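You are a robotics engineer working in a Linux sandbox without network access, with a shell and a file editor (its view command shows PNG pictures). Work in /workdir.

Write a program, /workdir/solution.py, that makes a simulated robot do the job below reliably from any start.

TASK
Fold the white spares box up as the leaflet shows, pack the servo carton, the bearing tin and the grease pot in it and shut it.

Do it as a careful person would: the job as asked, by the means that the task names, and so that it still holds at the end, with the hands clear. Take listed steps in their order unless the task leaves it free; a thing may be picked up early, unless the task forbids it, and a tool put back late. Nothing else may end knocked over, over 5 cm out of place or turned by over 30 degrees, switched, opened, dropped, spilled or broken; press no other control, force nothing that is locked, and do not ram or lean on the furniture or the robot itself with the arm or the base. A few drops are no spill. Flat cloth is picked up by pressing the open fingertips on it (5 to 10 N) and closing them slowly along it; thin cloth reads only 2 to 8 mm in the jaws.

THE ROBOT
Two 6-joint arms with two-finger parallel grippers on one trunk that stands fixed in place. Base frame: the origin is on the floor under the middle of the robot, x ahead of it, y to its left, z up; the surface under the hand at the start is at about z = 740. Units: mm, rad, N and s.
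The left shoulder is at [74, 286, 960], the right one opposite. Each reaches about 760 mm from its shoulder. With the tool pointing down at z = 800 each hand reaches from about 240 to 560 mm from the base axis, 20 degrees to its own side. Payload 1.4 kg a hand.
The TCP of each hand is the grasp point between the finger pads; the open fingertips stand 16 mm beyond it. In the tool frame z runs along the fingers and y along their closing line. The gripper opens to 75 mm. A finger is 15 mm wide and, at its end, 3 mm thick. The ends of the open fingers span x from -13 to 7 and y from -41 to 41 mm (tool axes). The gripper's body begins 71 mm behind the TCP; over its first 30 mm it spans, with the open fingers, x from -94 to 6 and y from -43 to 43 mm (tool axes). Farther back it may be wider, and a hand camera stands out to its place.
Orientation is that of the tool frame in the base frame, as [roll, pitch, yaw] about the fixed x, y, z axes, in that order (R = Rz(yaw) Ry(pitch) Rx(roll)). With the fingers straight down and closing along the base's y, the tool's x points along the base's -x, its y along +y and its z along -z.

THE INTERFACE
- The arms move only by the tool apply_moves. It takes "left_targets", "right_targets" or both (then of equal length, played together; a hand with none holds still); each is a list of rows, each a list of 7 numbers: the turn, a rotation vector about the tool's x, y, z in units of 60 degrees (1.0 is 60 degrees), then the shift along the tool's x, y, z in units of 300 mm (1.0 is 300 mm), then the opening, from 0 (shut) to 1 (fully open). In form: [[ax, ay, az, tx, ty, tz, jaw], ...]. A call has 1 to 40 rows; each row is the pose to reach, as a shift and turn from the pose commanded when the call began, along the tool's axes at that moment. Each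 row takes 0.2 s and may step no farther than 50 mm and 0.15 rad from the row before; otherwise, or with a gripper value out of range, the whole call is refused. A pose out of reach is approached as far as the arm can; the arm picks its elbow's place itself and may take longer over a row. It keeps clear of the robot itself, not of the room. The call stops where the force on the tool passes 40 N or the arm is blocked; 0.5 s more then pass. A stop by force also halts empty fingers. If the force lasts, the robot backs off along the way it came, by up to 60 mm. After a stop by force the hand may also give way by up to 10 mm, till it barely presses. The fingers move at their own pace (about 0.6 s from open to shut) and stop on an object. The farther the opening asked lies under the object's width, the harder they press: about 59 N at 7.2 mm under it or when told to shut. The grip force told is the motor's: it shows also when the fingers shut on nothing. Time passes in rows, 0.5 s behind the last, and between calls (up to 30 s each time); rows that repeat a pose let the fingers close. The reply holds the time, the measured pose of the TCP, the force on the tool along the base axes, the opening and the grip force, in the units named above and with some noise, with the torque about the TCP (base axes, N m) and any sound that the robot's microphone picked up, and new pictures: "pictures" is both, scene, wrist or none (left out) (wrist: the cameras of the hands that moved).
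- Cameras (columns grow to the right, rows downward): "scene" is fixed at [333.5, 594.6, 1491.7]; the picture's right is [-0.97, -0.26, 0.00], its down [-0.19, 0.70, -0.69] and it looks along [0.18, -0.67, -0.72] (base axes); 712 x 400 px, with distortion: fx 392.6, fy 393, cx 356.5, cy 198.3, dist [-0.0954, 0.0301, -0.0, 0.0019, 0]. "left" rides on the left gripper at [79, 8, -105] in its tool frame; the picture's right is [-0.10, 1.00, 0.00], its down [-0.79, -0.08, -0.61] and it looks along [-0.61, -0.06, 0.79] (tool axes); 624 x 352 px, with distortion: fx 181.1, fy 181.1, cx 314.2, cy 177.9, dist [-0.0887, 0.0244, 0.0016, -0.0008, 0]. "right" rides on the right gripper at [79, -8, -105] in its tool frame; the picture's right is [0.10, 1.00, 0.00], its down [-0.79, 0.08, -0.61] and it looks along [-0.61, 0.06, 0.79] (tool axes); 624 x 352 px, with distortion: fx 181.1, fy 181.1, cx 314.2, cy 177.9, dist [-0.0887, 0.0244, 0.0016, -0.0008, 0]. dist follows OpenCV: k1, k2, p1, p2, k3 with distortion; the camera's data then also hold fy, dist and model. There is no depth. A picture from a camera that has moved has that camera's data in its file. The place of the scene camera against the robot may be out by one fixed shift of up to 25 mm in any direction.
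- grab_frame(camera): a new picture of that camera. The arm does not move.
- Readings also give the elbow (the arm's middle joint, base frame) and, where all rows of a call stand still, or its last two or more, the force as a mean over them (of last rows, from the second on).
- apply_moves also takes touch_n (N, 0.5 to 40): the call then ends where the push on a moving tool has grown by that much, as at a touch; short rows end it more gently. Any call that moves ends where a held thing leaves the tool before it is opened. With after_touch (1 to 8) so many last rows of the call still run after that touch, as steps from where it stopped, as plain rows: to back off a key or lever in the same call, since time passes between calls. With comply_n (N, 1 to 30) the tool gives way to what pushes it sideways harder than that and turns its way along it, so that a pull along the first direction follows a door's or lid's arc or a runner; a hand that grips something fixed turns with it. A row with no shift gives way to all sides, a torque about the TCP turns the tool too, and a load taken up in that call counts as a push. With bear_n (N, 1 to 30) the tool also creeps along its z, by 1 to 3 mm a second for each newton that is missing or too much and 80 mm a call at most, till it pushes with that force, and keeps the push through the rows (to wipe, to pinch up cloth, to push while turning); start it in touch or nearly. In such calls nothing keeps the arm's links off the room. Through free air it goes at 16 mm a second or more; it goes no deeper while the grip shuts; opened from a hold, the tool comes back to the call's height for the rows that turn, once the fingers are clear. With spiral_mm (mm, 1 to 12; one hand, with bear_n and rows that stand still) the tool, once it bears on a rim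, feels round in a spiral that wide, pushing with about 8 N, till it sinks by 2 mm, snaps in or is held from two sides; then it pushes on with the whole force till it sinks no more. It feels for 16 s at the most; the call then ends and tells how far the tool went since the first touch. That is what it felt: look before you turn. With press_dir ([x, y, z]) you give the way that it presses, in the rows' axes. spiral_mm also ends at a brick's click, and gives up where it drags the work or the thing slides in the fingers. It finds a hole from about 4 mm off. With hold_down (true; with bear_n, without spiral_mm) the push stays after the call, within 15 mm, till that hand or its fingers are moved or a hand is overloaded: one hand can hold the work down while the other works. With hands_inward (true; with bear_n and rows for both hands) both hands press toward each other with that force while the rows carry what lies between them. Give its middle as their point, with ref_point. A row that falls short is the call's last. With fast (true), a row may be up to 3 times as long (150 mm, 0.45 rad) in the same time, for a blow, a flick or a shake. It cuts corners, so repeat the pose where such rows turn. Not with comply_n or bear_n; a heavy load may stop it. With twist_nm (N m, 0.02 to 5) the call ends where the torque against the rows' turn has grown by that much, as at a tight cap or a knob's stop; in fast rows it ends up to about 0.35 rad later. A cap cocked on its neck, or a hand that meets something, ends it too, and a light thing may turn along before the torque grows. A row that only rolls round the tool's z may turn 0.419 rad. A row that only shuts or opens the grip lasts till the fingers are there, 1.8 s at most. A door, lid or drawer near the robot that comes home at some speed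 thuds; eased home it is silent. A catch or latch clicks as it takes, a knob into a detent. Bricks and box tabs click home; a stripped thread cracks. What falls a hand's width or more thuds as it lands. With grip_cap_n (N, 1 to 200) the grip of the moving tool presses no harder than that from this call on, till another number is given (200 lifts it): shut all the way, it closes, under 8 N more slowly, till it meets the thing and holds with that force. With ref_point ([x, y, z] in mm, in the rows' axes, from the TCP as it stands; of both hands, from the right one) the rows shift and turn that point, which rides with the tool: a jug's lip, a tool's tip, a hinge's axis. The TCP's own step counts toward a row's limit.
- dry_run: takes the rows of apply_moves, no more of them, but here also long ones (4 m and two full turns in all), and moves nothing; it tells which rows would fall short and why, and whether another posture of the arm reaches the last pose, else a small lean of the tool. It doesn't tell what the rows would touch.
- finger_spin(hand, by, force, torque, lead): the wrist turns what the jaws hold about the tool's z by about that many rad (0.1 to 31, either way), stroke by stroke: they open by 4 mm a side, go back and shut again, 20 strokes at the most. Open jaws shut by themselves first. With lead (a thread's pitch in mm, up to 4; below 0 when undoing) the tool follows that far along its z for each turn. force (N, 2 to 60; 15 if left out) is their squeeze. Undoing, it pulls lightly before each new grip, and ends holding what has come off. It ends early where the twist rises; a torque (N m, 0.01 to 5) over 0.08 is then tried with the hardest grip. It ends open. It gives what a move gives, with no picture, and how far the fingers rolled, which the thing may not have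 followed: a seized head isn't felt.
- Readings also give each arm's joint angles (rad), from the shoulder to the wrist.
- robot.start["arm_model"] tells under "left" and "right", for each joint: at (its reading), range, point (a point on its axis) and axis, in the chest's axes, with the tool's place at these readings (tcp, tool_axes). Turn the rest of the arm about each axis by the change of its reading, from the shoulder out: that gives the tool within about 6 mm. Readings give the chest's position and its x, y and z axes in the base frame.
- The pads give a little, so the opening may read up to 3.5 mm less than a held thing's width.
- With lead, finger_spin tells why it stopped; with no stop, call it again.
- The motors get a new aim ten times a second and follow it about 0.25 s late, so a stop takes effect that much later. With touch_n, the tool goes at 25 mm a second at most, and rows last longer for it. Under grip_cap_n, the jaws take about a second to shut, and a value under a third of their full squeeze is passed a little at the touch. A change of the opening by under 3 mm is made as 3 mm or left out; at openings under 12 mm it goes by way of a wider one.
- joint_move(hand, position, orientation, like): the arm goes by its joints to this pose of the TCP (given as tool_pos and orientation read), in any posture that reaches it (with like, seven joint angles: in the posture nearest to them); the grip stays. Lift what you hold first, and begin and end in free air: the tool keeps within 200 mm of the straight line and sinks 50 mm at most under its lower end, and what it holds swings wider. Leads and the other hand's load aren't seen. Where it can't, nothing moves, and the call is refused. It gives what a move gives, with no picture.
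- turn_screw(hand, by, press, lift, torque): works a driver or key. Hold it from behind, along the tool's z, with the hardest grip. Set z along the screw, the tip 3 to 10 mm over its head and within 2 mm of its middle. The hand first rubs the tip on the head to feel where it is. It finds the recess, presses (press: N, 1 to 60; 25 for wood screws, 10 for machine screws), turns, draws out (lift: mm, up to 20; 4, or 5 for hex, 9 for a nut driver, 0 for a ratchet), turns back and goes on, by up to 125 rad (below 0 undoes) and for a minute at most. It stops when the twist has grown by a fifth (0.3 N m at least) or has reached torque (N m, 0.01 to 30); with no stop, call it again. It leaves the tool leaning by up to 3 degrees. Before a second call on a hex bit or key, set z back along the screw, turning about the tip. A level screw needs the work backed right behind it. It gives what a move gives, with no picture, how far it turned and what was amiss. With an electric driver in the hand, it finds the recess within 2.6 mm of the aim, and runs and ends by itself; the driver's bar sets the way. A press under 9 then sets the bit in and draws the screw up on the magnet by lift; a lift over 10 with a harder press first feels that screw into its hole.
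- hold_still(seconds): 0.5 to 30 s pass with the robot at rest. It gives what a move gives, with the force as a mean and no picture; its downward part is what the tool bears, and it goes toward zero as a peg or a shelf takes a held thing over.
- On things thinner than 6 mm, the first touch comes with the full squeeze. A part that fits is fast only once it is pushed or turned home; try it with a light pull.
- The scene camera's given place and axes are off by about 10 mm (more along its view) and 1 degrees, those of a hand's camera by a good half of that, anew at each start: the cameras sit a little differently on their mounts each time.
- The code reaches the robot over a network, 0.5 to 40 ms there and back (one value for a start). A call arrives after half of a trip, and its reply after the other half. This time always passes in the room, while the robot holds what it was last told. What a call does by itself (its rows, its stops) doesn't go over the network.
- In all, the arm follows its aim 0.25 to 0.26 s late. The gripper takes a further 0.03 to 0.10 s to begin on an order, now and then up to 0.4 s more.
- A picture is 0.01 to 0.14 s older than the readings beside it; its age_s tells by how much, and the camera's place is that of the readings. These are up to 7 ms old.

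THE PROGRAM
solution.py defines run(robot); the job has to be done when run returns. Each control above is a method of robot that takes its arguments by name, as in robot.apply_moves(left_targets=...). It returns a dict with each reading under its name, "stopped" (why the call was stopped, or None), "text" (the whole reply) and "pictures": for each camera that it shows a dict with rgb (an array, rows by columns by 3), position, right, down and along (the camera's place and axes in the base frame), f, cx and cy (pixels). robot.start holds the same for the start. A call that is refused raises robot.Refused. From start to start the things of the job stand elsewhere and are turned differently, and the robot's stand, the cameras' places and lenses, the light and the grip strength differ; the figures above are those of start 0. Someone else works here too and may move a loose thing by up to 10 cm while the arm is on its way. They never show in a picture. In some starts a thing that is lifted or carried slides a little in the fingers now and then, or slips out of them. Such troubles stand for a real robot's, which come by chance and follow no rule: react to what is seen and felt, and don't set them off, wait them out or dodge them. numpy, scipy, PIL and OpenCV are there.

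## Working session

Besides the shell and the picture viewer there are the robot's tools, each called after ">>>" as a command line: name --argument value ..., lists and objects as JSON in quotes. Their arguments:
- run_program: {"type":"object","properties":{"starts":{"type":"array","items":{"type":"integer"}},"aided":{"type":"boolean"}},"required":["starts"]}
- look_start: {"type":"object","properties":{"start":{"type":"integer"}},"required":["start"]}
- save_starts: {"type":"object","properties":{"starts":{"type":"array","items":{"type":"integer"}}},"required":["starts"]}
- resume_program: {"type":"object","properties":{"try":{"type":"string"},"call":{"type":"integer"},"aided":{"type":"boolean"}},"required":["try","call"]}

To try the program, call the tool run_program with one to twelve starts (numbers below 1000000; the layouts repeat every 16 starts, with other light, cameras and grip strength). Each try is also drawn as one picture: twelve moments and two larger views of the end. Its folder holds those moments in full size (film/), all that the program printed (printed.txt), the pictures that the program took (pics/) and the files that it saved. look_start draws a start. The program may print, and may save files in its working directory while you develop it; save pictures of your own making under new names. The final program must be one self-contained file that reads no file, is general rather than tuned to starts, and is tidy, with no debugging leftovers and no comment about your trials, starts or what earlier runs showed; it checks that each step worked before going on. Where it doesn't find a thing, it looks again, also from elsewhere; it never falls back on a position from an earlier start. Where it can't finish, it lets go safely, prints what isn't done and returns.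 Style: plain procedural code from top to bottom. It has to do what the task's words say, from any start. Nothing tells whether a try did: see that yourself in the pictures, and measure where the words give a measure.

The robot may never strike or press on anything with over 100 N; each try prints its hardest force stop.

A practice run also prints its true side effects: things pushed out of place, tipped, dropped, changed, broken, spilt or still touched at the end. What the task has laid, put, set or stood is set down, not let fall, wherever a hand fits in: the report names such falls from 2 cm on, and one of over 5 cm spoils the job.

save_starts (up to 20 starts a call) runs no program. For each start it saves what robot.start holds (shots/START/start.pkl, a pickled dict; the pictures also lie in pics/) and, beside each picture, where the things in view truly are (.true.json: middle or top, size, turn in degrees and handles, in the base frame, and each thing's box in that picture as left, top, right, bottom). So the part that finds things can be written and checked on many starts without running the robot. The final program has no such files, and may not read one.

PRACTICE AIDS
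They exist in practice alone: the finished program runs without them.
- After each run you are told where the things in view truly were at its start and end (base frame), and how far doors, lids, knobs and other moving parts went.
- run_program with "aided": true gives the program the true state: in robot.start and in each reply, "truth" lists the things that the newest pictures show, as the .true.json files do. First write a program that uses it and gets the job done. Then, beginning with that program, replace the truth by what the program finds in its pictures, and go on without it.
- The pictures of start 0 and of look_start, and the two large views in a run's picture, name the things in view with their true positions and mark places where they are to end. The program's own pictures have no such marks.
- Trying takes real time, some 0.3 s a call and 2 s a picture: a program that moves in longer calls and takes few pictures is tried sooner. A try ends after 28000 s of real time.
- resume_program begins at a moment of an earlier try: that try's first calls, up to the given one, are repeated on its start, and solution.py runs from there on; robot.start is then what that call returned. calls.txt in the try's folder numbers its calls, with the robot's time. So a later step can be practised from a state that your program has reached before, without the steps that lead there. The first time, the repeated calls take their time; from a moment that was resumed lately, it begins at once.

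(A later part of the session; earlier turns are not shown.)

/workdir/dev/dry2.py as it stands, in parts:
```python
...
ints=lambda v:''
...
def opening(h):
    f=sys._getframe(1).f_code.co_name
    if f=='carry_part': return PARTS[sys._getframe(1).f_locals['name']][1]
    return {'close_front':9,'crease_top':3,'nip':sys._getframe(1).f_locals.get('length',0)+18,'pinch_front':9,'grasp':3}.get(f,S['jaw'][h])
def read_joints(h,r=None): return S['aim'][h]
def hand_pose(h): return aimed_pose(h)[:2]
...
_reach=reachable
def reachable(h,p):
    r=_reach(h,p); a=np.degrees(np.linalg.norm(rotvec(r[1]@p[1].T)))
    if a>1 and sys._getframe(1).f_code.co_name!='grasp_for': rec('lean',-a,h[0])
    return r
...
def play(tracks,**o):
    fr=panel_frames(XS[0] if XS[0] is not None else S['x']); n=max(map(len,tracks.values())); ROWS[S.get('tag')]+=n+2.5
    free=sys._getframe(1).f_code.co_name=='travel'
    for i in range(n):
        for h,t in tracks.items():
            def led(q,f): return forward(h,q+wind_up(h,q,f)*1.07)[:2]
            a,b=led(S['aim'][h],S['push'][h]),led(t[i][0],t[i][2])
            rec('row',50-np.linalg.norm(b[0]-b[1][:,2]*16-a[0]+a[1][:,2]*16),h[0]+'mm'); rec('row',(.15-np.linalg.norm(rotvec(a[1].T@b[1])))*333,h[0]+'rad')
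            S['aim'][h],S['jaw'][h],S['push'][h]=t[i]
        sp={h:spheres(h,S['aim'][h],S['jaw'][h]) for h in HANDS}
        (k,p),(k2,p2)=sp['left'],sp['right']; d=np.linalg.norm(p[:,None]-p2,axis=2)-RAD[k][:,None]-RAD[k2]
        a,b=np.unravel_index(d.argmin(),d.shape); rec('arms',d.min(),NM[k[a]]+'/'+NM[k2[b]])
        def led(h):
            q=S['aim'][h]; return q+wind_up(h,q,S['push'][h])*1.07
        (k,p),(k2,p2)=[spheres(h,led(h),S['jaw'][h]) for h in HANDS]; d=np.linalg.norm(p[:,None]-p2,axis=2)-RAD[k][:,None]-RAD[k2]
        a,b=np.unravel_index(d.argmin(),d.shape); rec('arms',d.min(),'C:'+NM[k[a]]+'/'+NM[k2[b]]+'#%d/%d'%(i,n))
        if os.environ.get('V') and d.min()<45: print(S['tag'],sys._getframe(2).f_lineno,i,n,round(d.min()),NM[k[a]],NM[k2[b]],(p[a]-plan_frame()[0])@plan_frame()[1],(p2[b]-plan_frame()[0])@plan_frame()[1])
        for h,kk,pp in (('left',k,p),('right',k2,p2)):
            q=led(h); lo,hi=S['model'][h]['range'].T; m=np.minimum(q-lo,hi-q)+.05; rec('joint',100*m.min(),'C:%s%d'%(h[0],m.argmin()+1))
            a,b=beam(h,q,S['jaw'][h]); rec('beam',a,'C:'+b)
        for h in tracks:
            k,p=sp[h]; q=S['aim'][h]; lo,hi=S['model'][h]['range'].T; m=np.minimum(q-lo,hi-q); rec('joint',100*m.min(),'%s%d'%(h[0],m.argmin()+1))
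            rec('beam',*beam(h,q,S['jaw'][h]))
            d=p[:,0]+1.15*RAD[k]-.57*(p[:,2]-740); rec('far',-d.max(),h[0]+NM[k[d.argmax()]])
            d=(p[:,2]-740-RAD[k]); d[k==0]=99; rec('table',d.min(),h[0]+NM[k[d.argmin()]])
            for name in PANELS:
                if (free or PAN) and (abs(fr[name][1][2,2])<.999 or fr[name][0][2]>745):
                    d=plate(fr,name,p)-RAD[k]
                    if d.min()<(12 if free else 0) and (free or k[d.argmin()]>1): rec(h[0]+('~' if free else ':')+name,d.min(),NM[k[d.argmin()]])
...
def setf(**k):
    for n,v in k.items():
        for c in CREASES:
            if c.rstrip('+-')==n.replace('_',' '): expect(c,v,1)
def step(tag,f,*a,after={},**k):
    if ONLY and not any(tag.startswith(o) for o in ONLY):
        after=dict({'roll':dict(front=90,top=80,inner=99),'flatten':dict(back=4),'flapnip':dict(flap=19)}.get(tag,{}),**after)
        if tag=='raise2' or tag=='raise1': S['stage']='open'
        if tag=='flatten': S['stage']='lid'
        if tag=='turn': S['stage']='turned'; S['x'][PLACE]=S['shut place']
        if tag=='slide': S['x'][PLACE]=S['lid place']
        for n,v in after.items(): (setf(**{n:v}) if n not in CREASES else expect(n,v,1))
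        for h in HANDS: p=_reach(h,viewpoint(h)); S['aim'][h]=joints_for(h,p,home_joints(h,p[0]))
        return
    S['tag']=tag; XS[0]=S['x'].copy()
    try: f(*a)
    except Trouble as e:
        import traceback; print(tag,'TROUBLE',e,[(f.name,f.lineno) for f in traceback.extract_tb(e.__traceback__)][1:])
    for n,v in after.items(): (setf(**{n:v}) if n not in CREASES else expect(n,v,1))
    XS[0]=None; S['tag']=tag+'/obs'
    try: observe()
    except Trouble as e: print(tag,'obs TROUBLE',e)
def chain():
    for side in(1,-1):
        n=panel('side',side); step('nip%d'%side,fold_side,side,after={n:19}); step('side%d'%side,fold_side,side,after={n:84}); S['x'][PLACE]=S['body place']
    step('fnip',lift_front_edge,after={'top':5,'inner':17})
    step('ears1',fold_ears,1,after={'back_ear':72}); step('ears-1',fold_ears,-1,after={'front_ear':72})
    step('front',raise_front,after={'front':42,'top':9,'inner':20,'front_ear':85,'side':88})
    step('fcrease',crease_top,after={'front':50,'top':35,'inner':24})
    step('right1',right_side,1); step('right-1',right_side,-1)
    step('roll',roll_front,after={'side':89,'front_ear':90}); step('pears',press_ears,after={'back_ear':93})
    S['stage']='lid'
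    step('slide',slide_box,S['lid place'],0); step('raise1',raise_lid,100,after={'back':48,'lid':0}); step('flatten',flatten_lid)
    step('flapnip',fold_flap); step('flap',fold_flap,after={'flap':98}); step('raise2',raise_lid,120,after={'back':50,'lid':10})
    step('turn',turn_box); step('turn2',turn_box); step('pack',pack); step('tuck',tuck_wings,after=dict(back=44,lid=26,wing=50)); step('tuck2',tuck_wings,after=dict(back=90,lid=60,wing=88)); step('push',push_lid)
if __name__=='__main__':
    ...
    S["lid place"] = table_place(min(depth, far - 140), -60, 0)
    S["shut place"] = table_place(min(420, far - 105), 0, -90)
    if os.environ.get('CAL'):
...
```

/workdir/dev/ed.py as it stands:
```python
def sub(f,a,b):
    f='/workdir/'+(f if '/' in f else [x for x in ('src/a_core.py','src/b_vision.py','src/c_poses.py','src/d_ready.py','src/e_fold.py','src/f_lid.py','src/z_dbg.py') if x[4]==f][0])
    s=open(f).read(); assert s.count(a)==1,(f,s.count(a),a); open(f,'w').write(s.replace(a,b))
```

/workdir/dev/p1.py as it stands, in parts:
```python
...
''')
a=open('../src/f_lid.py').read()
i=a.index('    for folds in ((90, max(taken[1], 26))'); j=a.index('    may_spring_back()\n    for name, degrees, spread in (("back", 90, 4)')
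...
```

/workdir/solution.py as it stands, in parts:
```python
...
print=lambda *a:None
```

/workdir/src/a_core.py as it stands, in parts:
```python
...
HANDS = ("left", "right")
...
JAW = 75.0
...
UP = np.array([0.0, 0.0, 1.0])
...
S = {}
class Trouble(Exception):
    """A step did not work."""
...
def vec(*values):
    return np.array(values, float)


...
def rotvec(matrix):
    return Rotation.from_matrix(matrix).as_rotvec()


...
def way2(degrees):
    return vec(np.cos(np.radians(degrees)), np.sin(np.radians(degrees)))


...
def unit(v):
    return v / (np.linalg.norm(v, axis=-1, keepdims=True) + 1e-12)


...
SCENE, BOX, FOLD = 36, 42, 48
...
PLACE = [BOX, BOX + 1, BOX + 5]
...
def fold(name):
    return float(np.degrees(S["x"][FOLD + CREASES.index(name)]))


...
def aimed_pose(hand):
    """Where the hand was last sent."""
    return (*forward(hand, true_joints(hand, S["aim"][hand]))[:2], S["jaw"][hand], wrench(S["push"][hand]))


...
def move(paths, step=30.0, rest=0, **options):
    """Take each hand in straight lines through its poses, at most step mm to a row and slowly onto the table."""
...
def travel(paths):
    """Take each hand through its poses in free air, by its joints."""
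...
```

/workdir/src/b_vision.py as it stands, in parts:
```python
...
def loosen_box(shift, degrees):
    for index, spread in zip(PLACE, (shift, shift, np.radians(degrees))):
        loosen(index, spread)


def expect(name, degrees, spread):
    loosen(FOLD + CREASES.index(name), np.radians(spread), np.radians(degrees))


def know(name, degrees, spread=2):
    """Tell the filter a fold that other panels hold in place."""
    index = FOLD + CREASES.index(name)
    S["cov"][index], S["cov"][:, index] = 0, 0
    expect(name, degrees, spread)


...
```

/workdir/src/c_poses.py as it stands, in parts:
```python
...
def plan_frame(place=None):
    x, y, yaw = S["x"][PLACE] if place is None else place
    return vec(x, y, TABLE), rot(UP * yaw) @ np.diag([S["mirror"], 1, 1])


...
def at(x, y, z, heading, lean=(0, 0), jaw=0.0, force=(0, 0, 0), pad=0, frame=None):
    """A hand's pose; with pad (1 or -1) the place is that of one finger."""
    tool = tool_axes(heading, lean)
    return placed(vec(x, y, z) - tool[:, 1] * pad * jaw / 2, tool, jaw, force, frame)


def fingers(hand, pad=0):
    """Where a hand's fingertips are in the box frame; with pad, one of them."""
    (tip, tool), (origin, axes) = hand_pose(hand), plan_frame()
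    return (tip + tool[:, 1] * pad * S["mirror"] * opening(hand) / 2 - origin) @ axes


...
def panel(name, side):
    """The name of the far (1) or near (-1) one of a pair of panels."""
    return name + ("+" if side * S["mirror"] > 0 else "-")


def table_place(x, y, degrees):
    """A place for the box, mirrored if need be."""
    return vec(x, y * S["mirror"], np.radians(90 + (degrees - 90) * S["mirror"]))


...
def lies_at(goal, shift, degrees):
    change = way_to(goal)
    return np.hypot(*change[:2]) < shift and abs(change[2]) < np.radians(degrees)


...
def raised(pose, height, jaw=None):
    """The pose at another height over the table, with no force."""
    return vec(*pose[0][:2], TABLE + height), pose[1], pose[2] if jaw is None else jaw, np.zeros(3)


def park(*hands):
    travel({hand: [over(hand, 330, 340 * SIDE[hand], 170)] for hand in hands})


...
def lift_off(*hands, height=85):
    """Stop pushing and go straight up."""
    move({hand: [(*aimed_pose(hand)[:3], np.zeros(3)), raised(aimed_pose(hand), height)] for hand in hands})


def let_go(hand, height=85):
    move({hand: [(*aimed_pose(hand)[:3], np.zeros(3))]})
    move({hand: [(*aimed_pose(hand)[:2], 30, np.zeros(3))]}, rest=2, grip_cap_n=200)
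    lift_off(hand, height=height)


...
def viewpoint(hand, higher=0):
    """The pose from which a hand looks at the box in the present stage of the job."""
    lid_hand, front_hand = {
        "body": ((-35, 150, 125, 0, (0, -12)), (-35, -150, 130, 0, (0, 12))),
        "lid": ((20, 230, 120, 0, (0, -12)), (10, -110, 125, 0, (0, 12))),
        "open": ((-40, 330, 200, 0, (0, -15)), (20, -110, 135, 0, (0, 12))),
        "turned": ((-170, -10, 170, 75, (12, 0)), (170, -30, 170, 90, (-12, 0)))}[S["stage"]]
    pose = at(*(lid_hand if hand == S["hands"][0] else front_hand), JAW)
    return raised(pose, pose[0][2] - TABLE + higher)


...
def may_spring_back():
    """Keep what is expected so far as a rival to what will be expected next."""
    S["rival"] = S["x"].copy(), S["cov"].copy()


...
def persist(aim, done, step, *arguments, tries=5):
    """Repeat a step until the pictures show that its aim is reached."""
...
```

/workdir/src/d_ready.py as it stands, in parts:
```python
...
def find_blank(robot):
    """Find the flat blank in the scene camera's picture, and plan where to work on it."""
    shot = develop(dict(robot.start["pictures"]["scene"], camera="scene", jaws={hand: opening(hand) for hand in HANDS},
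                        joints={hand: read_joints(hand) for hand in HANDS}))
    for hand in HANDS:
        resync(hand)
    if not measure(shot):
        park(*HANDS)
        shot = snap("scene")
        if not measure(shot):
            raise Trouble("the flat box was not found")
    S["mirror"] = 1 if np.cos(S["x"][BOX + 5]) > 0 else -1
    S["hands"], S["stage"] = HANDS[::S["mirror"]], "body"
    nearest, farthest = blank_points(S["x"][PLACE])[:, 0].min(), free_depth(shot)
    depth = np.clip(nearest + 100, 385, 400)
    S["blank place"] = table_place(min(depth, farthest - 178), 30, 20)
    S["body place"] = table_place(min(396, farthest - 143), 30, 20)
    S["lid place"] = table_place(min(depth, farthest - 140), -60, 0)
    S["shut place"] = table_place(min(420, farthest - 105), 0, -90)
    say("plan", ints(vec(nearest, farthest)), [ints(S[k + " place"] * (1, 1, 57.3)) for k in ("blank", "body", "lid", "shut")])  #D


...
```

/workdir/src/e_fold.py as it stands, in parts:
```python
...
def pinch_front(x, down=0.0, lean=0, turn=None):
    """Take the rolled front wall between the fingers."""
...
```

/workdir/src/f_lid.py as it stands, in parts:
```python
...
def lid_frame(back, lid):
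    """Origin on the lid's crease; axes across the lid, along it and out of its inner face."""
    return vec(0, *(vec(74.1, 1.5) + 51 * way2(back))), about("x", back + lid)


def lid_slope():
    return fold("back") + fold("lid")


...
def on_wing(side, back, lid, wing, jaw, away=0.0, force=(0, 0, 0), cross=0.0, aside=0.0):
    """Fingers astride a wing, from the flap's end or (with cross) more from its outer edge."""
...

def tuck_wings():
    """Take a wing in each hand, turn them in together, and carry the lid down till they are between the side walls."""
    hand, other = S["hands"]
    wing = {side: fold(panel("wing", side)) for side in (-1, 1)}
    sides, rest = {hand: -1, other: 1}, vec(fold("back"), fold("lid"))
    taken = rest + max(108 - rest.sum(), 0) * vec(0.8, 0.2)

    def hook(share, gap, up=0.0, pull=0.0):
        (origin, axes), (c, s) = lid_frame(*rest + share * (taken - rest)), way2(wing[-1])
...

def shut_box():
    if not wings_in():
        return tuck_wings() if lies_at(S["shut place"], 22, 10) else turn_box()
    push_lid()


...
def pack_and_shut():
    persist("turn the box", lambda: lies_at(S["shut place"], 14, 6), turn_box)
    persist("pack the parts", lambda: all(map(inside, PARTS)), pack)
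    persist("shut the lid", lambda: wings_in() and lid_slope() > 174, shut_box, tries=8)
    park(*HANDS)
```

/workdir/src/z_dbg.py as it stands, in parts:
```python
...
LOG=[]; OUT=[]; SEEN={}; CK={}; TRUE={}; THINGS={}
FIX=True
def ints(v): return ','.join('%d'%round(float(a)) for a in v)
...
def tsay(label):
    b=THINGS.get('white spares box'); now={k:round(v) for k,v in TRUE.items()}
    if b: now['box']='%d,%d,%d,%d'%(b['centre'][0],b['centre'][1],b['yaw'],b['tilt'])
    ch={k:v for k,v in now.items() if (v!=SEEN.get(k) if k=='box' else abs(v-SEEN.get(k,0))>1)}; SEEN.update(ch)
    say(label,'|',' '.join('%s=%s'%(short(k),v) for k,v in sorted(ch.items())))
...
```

```bash
cd /workdir
cd dev && cat ed.py && python3 - <<'EOF'
from ed import sub
import re
s=open('../src/f_lid.py').read()
a=s.index('def tuck_wings'); b=s.index('def shut_box')
new='''def take_wing(side, folds, wing):
    """Shut a hand's fingers, which stand astride a wing, on it."""
    hand = S["hands"][side > 0]
    move({hand: [on_wing(side, *folds, wing, 0, 0, (0, -1.5 * (side < 0), 0))]}, step=8, rest=4, grip_cap_n=200)
    tsay("  pinched j%.1f %s" % (opening(hand), ints((hand_pose(hand)[0] - aimed_pose(hand)[0]) @ plan_frame()[1])))  #D
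    if not 0.8 < opening(hand) < 8:
        raise Trouble("the fingers did not get a wing")


def lift_by_wing(rest, taken, wing):
    """Pull the lid upright by one wing: a flat one is hooked by its end, a bent one taken by its outer edge."""
    hand = S["hands"][0]

    def hook(share, gap, depth=15, pull=0.0):
        (origin, axes), (c, s) = lid_frame(*rest + share * (taken - rest)), way2(wing)
        edge = origin + axes @ vec(-87.2 - 34 * c, 119, 34 * s)
        tip, tool, jaw, force = reachable(hand, at(*edge, wing, (0, 0), 66, (0, -pull, 0)))
        return tip + tool @ vec(0, S["mirror"] * (gap - jaw / 2), depth), tool, jaw, force

    if wing < 25:
        travel({hand: [raised(aimed_pose(hand), 190), hook(0, 14, -40)]})
        move({hand: [hook(0, 14), hook(0.1, 0, 17, 0.5), hook(0.4, 0, 15, 1), hook(0.7, 0, 14, 1.5)]}, step=12, rest=1)
        tsay("  hooked")  #D
        tip, tool, _, force = on_wing(-1, *taken, wing, 0, 0, (0, -1.5, 0))
        move({hand: [(tip + 7 * unit(force), tool, 18, force)]}, step=8)
    else:
        travel({hand: [on_wing(-1, *rest, wing, 45, 45, cross=45)]})
        move({hand: [on_wing(-1, *rest, wing, 45, -5, cross=45)]}, step=15)
        move({hand: [on_wing(-1, *rest, wing, 0, -5, cross=45)]}, rest=5, grip_cap_n=12)
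        tsay("  nipped j%.1f" % opening(hand))  #D
        move({hand: [on_wing(-1, *rest + f * (taken - rest), wing, 0, -3, (0, -1.5 * f, 0), 45 * (1 - f))
                     for f in (0.25, 0.5, 0.75, 1)]}, step=10)
    take_wing(-1, taken, wing)


def tuck_wings():
    """Take a wing in each hand, turn them in together, and carry the lid down till they are between the side walls."""
    hand, other = S["hands"]
    wing = {side: fold(panel("wing", side)) for side in (-1, 1)}
    sides, rest = {hand: -1, other: 1}, vec(fold("back"), fold("lid"))
    taken = rest + max(108 - rest.sum(), 0) * vec(0.8, 0.2)
    taken += max(84 - taken[0], 0) * vec(0.5, 0)

    def both(folds, angles, inward=0.0, down=0.0, jaw=0.0):
        return {h: [on_wing(side, *folds, max(wing[side], angle), jaw, 0, (-side * inward * (angle / 90) ** 2, -0.4 * down, -down))
                    for angle in angles] for h, side in sides.items()}

    def lowered():
        for back, lid in ((91, 26), (94, 34), (95, 41), (95, 48), (94, 55), (92, 62)):
            move(both((back, max(lid, taken[1])), (92,), 2.5, 1.5), step=8, rest=1)
            tsay("  %d,%d %s" % (back, lid, " ".join("%s j%.1f" % (ints((hand_pose(h)[0] - aimed_pose(h)[0]) @ plan_frame()[1]), opening(h)) for h in S["hands"])))  #D
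            if np.mean([hand_pose(h)[0][2] - aimed_pose(h)[0][2] for h in HANDS]) > 15:
                return False
        return True

    pinch_front(58, 5, -18)
    for name, spread in (("back", 20), ("lid", 20), ("wing-", 35), ("wing+", 35)):
        expect(name, fold(name), spread)
    lift_by_wing(rest, taken, wing[-1])

    # The hands need room between the box and the robot's chest, so the box is pushed out first.
    before, shift = hand_pose(other)[0], vec(max(S["tuck depth"] - S["x"][BOX], 0), 0, 0)
    move({hand: [on_wing(-1, *taken, wing[-1], 0, 0, (0, -0.5, -2))], other: [(*aimed_pose(other)[:3], np.zeros(3))]})
    S["x"][BOX] += shift[0]
    move({hand: [on_wing(-1, *taken, wing[-1], 0, 0, (0, -0.5, -2))],
          other: [(aimed_pose(other)[0] + shift + UP, *aimed_pose(other)[1:3], 1.5 * unit(shift))]}, step=10, rest=1)
    S["x"][BOX:BOX + 2] += (hand_pose(other)[0] - before - shift)[:2]
    tsay("  slid %s" % ints(S["x"][PLACE]))  #D
    move({hand: [on_wing(-1, *taken, wing[-1], 0, 0, (0, -0.5, -2))]})
    let_go(other)
    travel({other: [at(150, -40, 150, 180, (0, 0), 40), on_wing(1, *taken, wing[1], 55, 50)]})
    move({other: [on_wing(1, *taken, wing[1], 55)]}, step=15)
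    take_wing(1, taken, wing[1])

    for angles in ((0, 30, 60, 80, 95), (80, 70, 96), (80, 70, 97)):
        move(both(taken, angles, 3, 1), step=10, rest=2)
        tsay("  twisted %s" % " ".join("%s j%.1f" % (ints((hand_pose(h)[0] - aimed_pose(h)[0]) @ plan_frame()[1]), opening(h)) for h in S["hands"]))  #D
        if lowered():
            break
        move(both((94, max(taken[1], 30)), (90,)), step=10)
    move(both((92, 62), (90,)))
    move(both((92, 62), (90,), jaw=14), rest=2)
    move({h: [on_wing(side, 92, 62, 90, 14, 22), on_wing(side, 92, 62, 90, 14, 26, aside=28)] for h, side in sides.items()}, step=10)
    tsay("  off")  #D
    move({h: [raised(on_wing(side, 84, 45, 90, 14, 26, aside=35), 185)] for h, side in sides.items()})
    loosen_box(8, 2)
    expect("back", 43, 0)
    expect("lid", 25, 0)
    for name in ("wing-", "wing+"):
        expect(name, 50, 0)
    may_spring_back()
    for name, degrees, spread in (("back", 85, 3), ("lid", 62, 12), ("wing-", 88, 2), ("wing+", 88, 2)):
        know(name, degrees, spread)


def push_lid():
    """Cradle the corner of lid and flap between the fingers and push it down into the box, the flap inward."""
    hand, other = S["hands"]

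    def cradle(total, inward=0.0, down=0.0, out=0.0, width=34):
        elevation = np.interp(total, (145, 165, 180), (104, 112, 100))
        corner = vec(74.1, 1.5) + 51 * way2(84) + 137.5 * way2(total) + 2 * way2(total - 45)
        q, p = width * way2(total - elevation)
        y, z = corner + (q * way2(total + 90) - p * way2(total)) / 2 + out * way2(elevation + 20)
        return at(0, y, z, 0, (0, elevation - 90), width, (0, inward, -down))

    park(other)
    total = lid_slope()
    expect("lid", 90, 15)
    know("back", 84, 3)
    if total < 170:
        travel({hand: [raised(aimed_pose(hand), 190), cradle(total, out=45, width=46)]})
        move({hand: [cradle(total, out=10, width=42), cradle(total, 1), cradle(total, 1.5, 2)]}, step=10, rest=1)
        for slope, inward, down in ((150, 1.5, 3), (157, 2, 3), (165, 2, 4), (171, 1, 5)):
            if slope > total:
                move({hand: [cradle(slope, inward, down)]}, step=8, rest=1)
                tsay("  %d %s" % (slope, ints((hand_pose(hand)[0] - aimed_pose(hand)[0]) @ plan_frame()[1])))  #D
        lift_off(hand, height=105)
        loosen_box(6, 1)
    travel({hand: [raised(aimed_pose(hand), max(fingers(hand)[2], 105)), at(0, -38, 105, 0, (0, 8))]})
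    move({hand: [at(0, -38, 66, 0, (0, 8)), at(0, -38, 52, 0, (0, 8), 0, (0, 0, -10))]}, step=10, rest=10)
    tsay("  pressed %s" % ints(fingers(hand)))  #D
    lift_off(hand, height=120)


'''
open('../src/f_lid.py','w').write(s[:a]+new+s[b:])
sub('f','shut_box, tries=8)','shut_box, tries=13)')
sub('d','''    S["shut place"] = table_place(min(420, farthest - 105), 0, -90)''','''    S["shut place"] = table_place(min(depth - 18, farthest - 140), 0, -90)
    S["tuck depth"] = min(440, farthest - 92)''')
sub('c','''        "body": ((-35, 150, 125, 0, (0, -12)), (-35, -150, 130, 0, (0, 12))),
        "lid": ((20, 230, 120, 0, (0, -12)), (10, -110, 125, 0, (0, 12))),
        "open": ((-40, 330, 200, 0, (0, -15)), (20, -110, 135, 0, (0, 12))),
        "turned": ((-170, -10, 170, 75, (12, 0)), (170, -30, 170, 90, (-12, 0)))}[S["stage"]]
    pose = at(*(lid_hand if hand == S["hands"][0] else front_hand), JAW)''','''        "body": ((-35, 150, 125, 0, (0, -12), JAW), (-35, -150, 130, 0, (0, 12), JAW)),
        "lid": ((20, 230, 120, 0, (0, -12), JAW), (10, -110, 125, 0, (0, 12), JAW)),
        "open": ((-40, 330, 200, 0, (0, -15), JAW), (20, -110, 135, 0, (0, 12), JAW)),
        "turned": ((-165, 45, 145, 45, (25, 25), JAW), (160, 20, 140, 180, (-35, 0), 0))}[S["stage"]]
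    pose = at(*(lid_hand if hand == S["hands"][0] else front_hand))''')
sub('z','FIX=True','FIX=False')
s=open('dry2.py').read()
s=s.replace('''table_place(min(420, far - 105), 0, -90)''','''table_place(min(depth - 18, far - 140), 0, -90); S["tuck depth"] = min(440, far - 92)''').replace("'grasp':3","'take_wing':3").replace("step('tuck2',","step('turn3',turn_box); step('tuck2',").replace("after=dict(back=90,lid=60,wing=88)","after=dict(back=84,lid=62,wing=88)").replace("step('tuck',tuck_wings,after=dict(back=44,lid=26,wing=50))","setf(back=42,lid=8); step('tuck',tuck_wings,after=dict(back=44,lid=26,wing=50))").replace("if tag=='turn':","if tag[:4]=='turn':")
open('dry2.py','w').write(s)
EOF
python3 dry2.py 1 700 250 turn pack tuck push; python3 dry2.py -1 524 150 turn pack tuck push
```

```text
def sub(f,a,b):
    f='/workdir/'+(f if '/' in f else [x for x in ('src/a_core.py','src/b_vision.py','src/c_poses.py','src/d_ready.py','src/e_fold.py','src/f_lid.py','src/z_dbg.py') if x[4]==f][0])
    s=open(f).read(); assert s.count(a)==1,(f,s.count(a),a); open(f,'w').write(s.replace(a,b))
turn obs TROUBLE the right hand does not reach [ 479. -144.  880.]
turn         11s 
turn2        15s 
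turn2/obs     2s 
pack         56s 
pack/obs      3s 
tuck         44s arms=21(C:j5/j5#18/21@tuck_wings:175<chain:130) lean=-9(l@hook:116<lift_by_wing:120)
tuck/obs      4s 
turn3        12s 
turn3/obs     2s 
tuck2        42s arms=22(C:j5/j5#10/13@tuck_wings:175<chain:130)
tuck2/obs     4s 
push         22s l:lid=-10(fback@push_lid:220<chain:130) l:flap=-14(fback@push_lid:220<chain:130) l~lid=-1(finger@push_lid:219<chain:130) l~flap=-1(tip@push_lid:219<chain:130) l:wing+=0(fback@push_lid:220<chain:130)
push/obs      4s 
turn obs TROUBLE the left hand does not reach [479. 144. 880.]
turn         11s 
turn2        15s 
turn2/obs     2s 
pack         56s far=-556(rfback)
pack/obs      4s 
tuck         44s arms=21(C:j5/j5#18/21@tuck_wings:175<chain:130) far=-509(rtip) lean=-9(r@hook:116<lift_by_wing:120)
tuck/obs      4s 
turn3        12s 
turn3/obs     2s 
tuck2        42s arms=22(C:j5/j5#10/13@tuck_wings:175<chain:130)
tuck2/obs     4s 
push         22s r:lid=-10(fback@push_lid:220<chain:130) r:flap=-14(fback@push_lid:220<chain:130) r~lid=-1(finger@push_lid:219<chain:130) r~flap=-1(tip@push_lid:219<chain:130) r:wing-=0(fback@push_lid:220<chain:130)
push/obs      4s 
```

```bash
cd /workdir/dev && V=1 python3 dry2.py 1 700 250 tuck2 2>&1 | head -20;  SUB='(angle / 90) ** 2=>0' ARMS=80 python3 dry2.py 1 700 250 tuck2
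```

```text
tuck2 162 1 2 41 body j5 [-46.4   6.5 245.6] [ 45.8 -42.8 216.6]
tuck2 164 0 9 41 body j5 [-46.3 -57.4 245.4] [  46.2 -105.7  217.1]
tuck2 164 1 9 41 body j5 [-46.3 -48.3 245.2] [ 46.6 -95.6 217.6]
tuck2 164 2 9 40 body j5 [-46.2 -39.2 245. ] [ 47.  -85.5 218.2]
tuck2 164 3 9 40 body j5 [-46.2 -30.1 244.8] [ 47.4 -75.4 218.8]
tuck2 164 4 9 40 body j5 [-46.1 -21.  244.5] [ 47.8 -65.3 219.3]
tuck2 164 5 9 40 body j5 [-46.1 -11.9 244.3] [ 48.3 -55.2 220. ]
tuck2 164 6 9 39 body j5 [-46.   -2.8 244.1] [ 48.7 -45.2 220.6]
tuck2 164 7 9 39 body j5 [-45.9   6.3 243.9] [ 49.2 -35.2 221.3]
tuck2 164 8 9 39 body j5 [-45.9   6.3 243.9] [ 49.2 -35.2 221.3]
tuck2 168 0 1 39 body j5 [-45.9   6.3 243.9] [ 49.2 -35.2 221.3]
tuck2 96 0 1 42 body j5 [-45.9   6.3 243.9] [ 49.6 -39.3 216.4]
tuck2 97 0 3 42 body j5 [-45.9   6.3 243.9] [ 49.6 -39.3 216.4]
tuck2 97 1 3 42 body j5 [-45.9   6.3 243.9] [ 49.6 -39.3 216.4]
tuck2 97 2 3 42 body j5 [-45.9   6.3 243.9] [ 49.6 -39.3 216.4]
tuck2 92 0 4 42 body j5 [-45.9   6.3 243.9] [ 49.6 -39.3 216.4]
tuck2 92 1 4 39 body j5 [-45.9   6.3 243.9] [ 49.6 -39.3 237.4]
tuck2 92 2 4 40 body j5 [-45.9   6.3 243.9] [ 49.6 -39.3 258.4]
tuck2 92 3 4 35 j5 j5 [-68.3   1.1 324.9] [ 49.6 -39.3 279.4]
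tuck2 170 0 13 36 j5 j5 [-68.3   1.1 324.9] [ 57.8 -28.7 292.5]
tuck2        42s arms=34(C:j5/j5#3/4@lift_off:92<let_go:98)
tuck2/obs     4s 
```

```bash
cd /workdir/dev && sed -i "s/if os.environ.get('V') and d.min()<45/if os.environ.get('V') and d.min()<float(os.environ['V'])/" dry2.py && V=75 python3 dry2.py 1 700 250 tuck2 2>&1 | awk '$2==175 || $2==150' | awk 'NR%2==0' | cut -c1-90 | head -14;  SUB='(angle / 90) ** 2=>0' V=75 python3 dry2.py 1 700 250 tuck2 | awk '$2==175 || $2==150' | awk 'NR%2==0'| cut -c1-90 | head -14
```

```text
tuck2 175 1 13 37 j5 j5 [-67.3   1.3 330. ] [ 67.4   1.3 329.9]
tuck2 175 3 13 30 j5 j5 [-64.1   1.9 331.8] [ 64.1   1.9 331.7]
tuck2 175 5 13 27 j5 j5 [-62.4   3.5 332.9] [ 62.5   3.5 332.8]
tuck2 175 7 13 25 j5 j5 [-61.4   4.2 333.7] [ 61.4   4.2 333.5]
tuck2 175 9 13 23 j5 j5 [-60.5   5.6 334.8] [ 60.5   5.5 334.7]
tuck2 175 11 13 22 j5 j5 [-60.1   5.8 335.2] [ 60.1   5.8 335.1]
tuck2 175 1 13 39 j5 j5 [-68.2   1.4 329.4] [ 68.3   1.4 329.3]
tuck2 175 3 13 37 j5 j5 [-67.6   2.6 329.4] [ 67.6   2.6 329.3]
tuck2 175 5 13 37 j5 j5 [-67.3   4.5 329.6] [ 67.3   4.5 329.5]
tuck2 175 7 13 37 j5 j5 [-67.6   5.4 329.4] [ 67.6   5.4 329.3]
tuck2 175 9 13 39 j5 j5 [-68.3   7.1 329.4] [ 68.4   7.1 329.3]
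tuck2 175 11 13 40 j5 j5 [-68.8   7.5 329.3] [ 68.8   7.5 329.2]
```

```bash
cd /workdir/dev && python3 - <<'EOF'
from ed import sub
sub('f','''    up, across = c * along - s * out, c * out + s * along
    tip =''','''    up, across = c * along - s * out, c * out + s * along
    up = unit(up + 0.06 * (wing / 90) ** 2 * side * np.cross(along, out))
    tip =''')
sub('f','''    S["stage"] = "turned"
    expect("back", fold("back"), 7)''','''    S["stage"] = "turned" if lies_at(S["shut place"], 40, 10) else "turning"
    expect("back", fold("back"), 7)''')
sub('c','''        "turned": ((-165''','''        "turning": ((-170, -10, 170, 75, (12, 0), JAW), (170, -30, 170, 90, (-12, 0), JAW)),
        "turned": ((-165''')
sub('f','''    persist("turn the box", lambda: lies_at(S["shut place"], 14, 6), turn_box)
''','''    persist("turn the box", lambda: lies_at(S["shut place"], 14, 6), turn_box)
    S["stage"] = "turned"
''')
EOF
V=40 python3 dry2.py 1 700 250 turn tuck push | awk 'NR%3==0 || /s /' | cut -c1-200 | tail -22
cat > t10.py <<'EOF'
import sys
sys.argv=['x']
exec(open('dry2.py').read().split("if __name__")[0])
for m in (1,-1):
  S['mirror']=m; S['hands']=HANDS[::m]; S['stage']='turned'
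  for x in (350,450):
    for y in (-40,40):
      o=[]
      for yaw in (-115,-105,-90,-75,-65):
        S['x'][PLACE]=vec(x,y,np.radians(yaw)); t=''
        for h in HANDS:
            try: p=viewpoint(h); t+='%d,'%np.degrees(np.linalg.norm(rotvec(_reach(h,p)[1]@p[1].T)))
            except Trouble: t+='X,'
        o.append(t)
      print(m,x,y,o)
EOF
python3 t10.py
```

```text
tuck 176 9 21 38 j5 j5 [-68.1  20.1 338.7] [ 68.2  20.1 338.6]
tuck 176 12 21 40 j5 j5 [-68.8  21.4 339.6] [ 68.9  21.3 339.5]
tuck2 176 3 13 39 j5 j5 [-68.7   4.4 332.7] [ 68.7   4.4 332.6]
turn         11s 
turn/obs      3s lean=-3(r@observe:28<chain:130)
turn2        13s 
turn2/obs     2s 
tuck         44s arms=38(C:j5/j5#9/21@tuck_wings:176<chain:130) lean=-9(l@hook:117<lift_by_wing:121)
tuck/obs      4s 
turn3        12s 
turn3/obs     2s 
tuck2        42s arms=38(C:j5/j5#3/4@lift_off:92<let_go:98)
tuck2/obs     4s 
push         22s l:lid=-10(fback@push_lid:221<chain:130) l:flap=-14(fback@push_lid:221<chain:130) l~lid=-1(finger@push_lid:220<chain:130) l~flap=-1(tip@push_lid:220<chain:130) l:wing+=0(fback@push_lid
push/obs      4s 
1 350 -40 ['0,0,', '0,0,', '0,0,', '0,0,', '0,0,']
1 350 40 ['0,0,', '0,0,', '0,0,', '0,0,', '0,0,']
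1 450 -40 ['0,0,', '0,0,', '0,0,', '0,1,', '0,11,']
1 450 40 ['0,0,', '0,0,', '0,0,', '0,0,', '0,9,']
-1 350 -40 ['0,0,', '0,0,', '0,0,', '0,0,', '0,0,']
-1 350 40 ['0,0,', '0,0,', '0,0,', '0,0,', '0,0,']
-1 450 -40 ['9,0,', '0,0,', '0,0,', '0,0,', '0,0,']
-1 450 40 ['11,0,', '1,0,', '0,0,', '0,0,', '0,0,']
```

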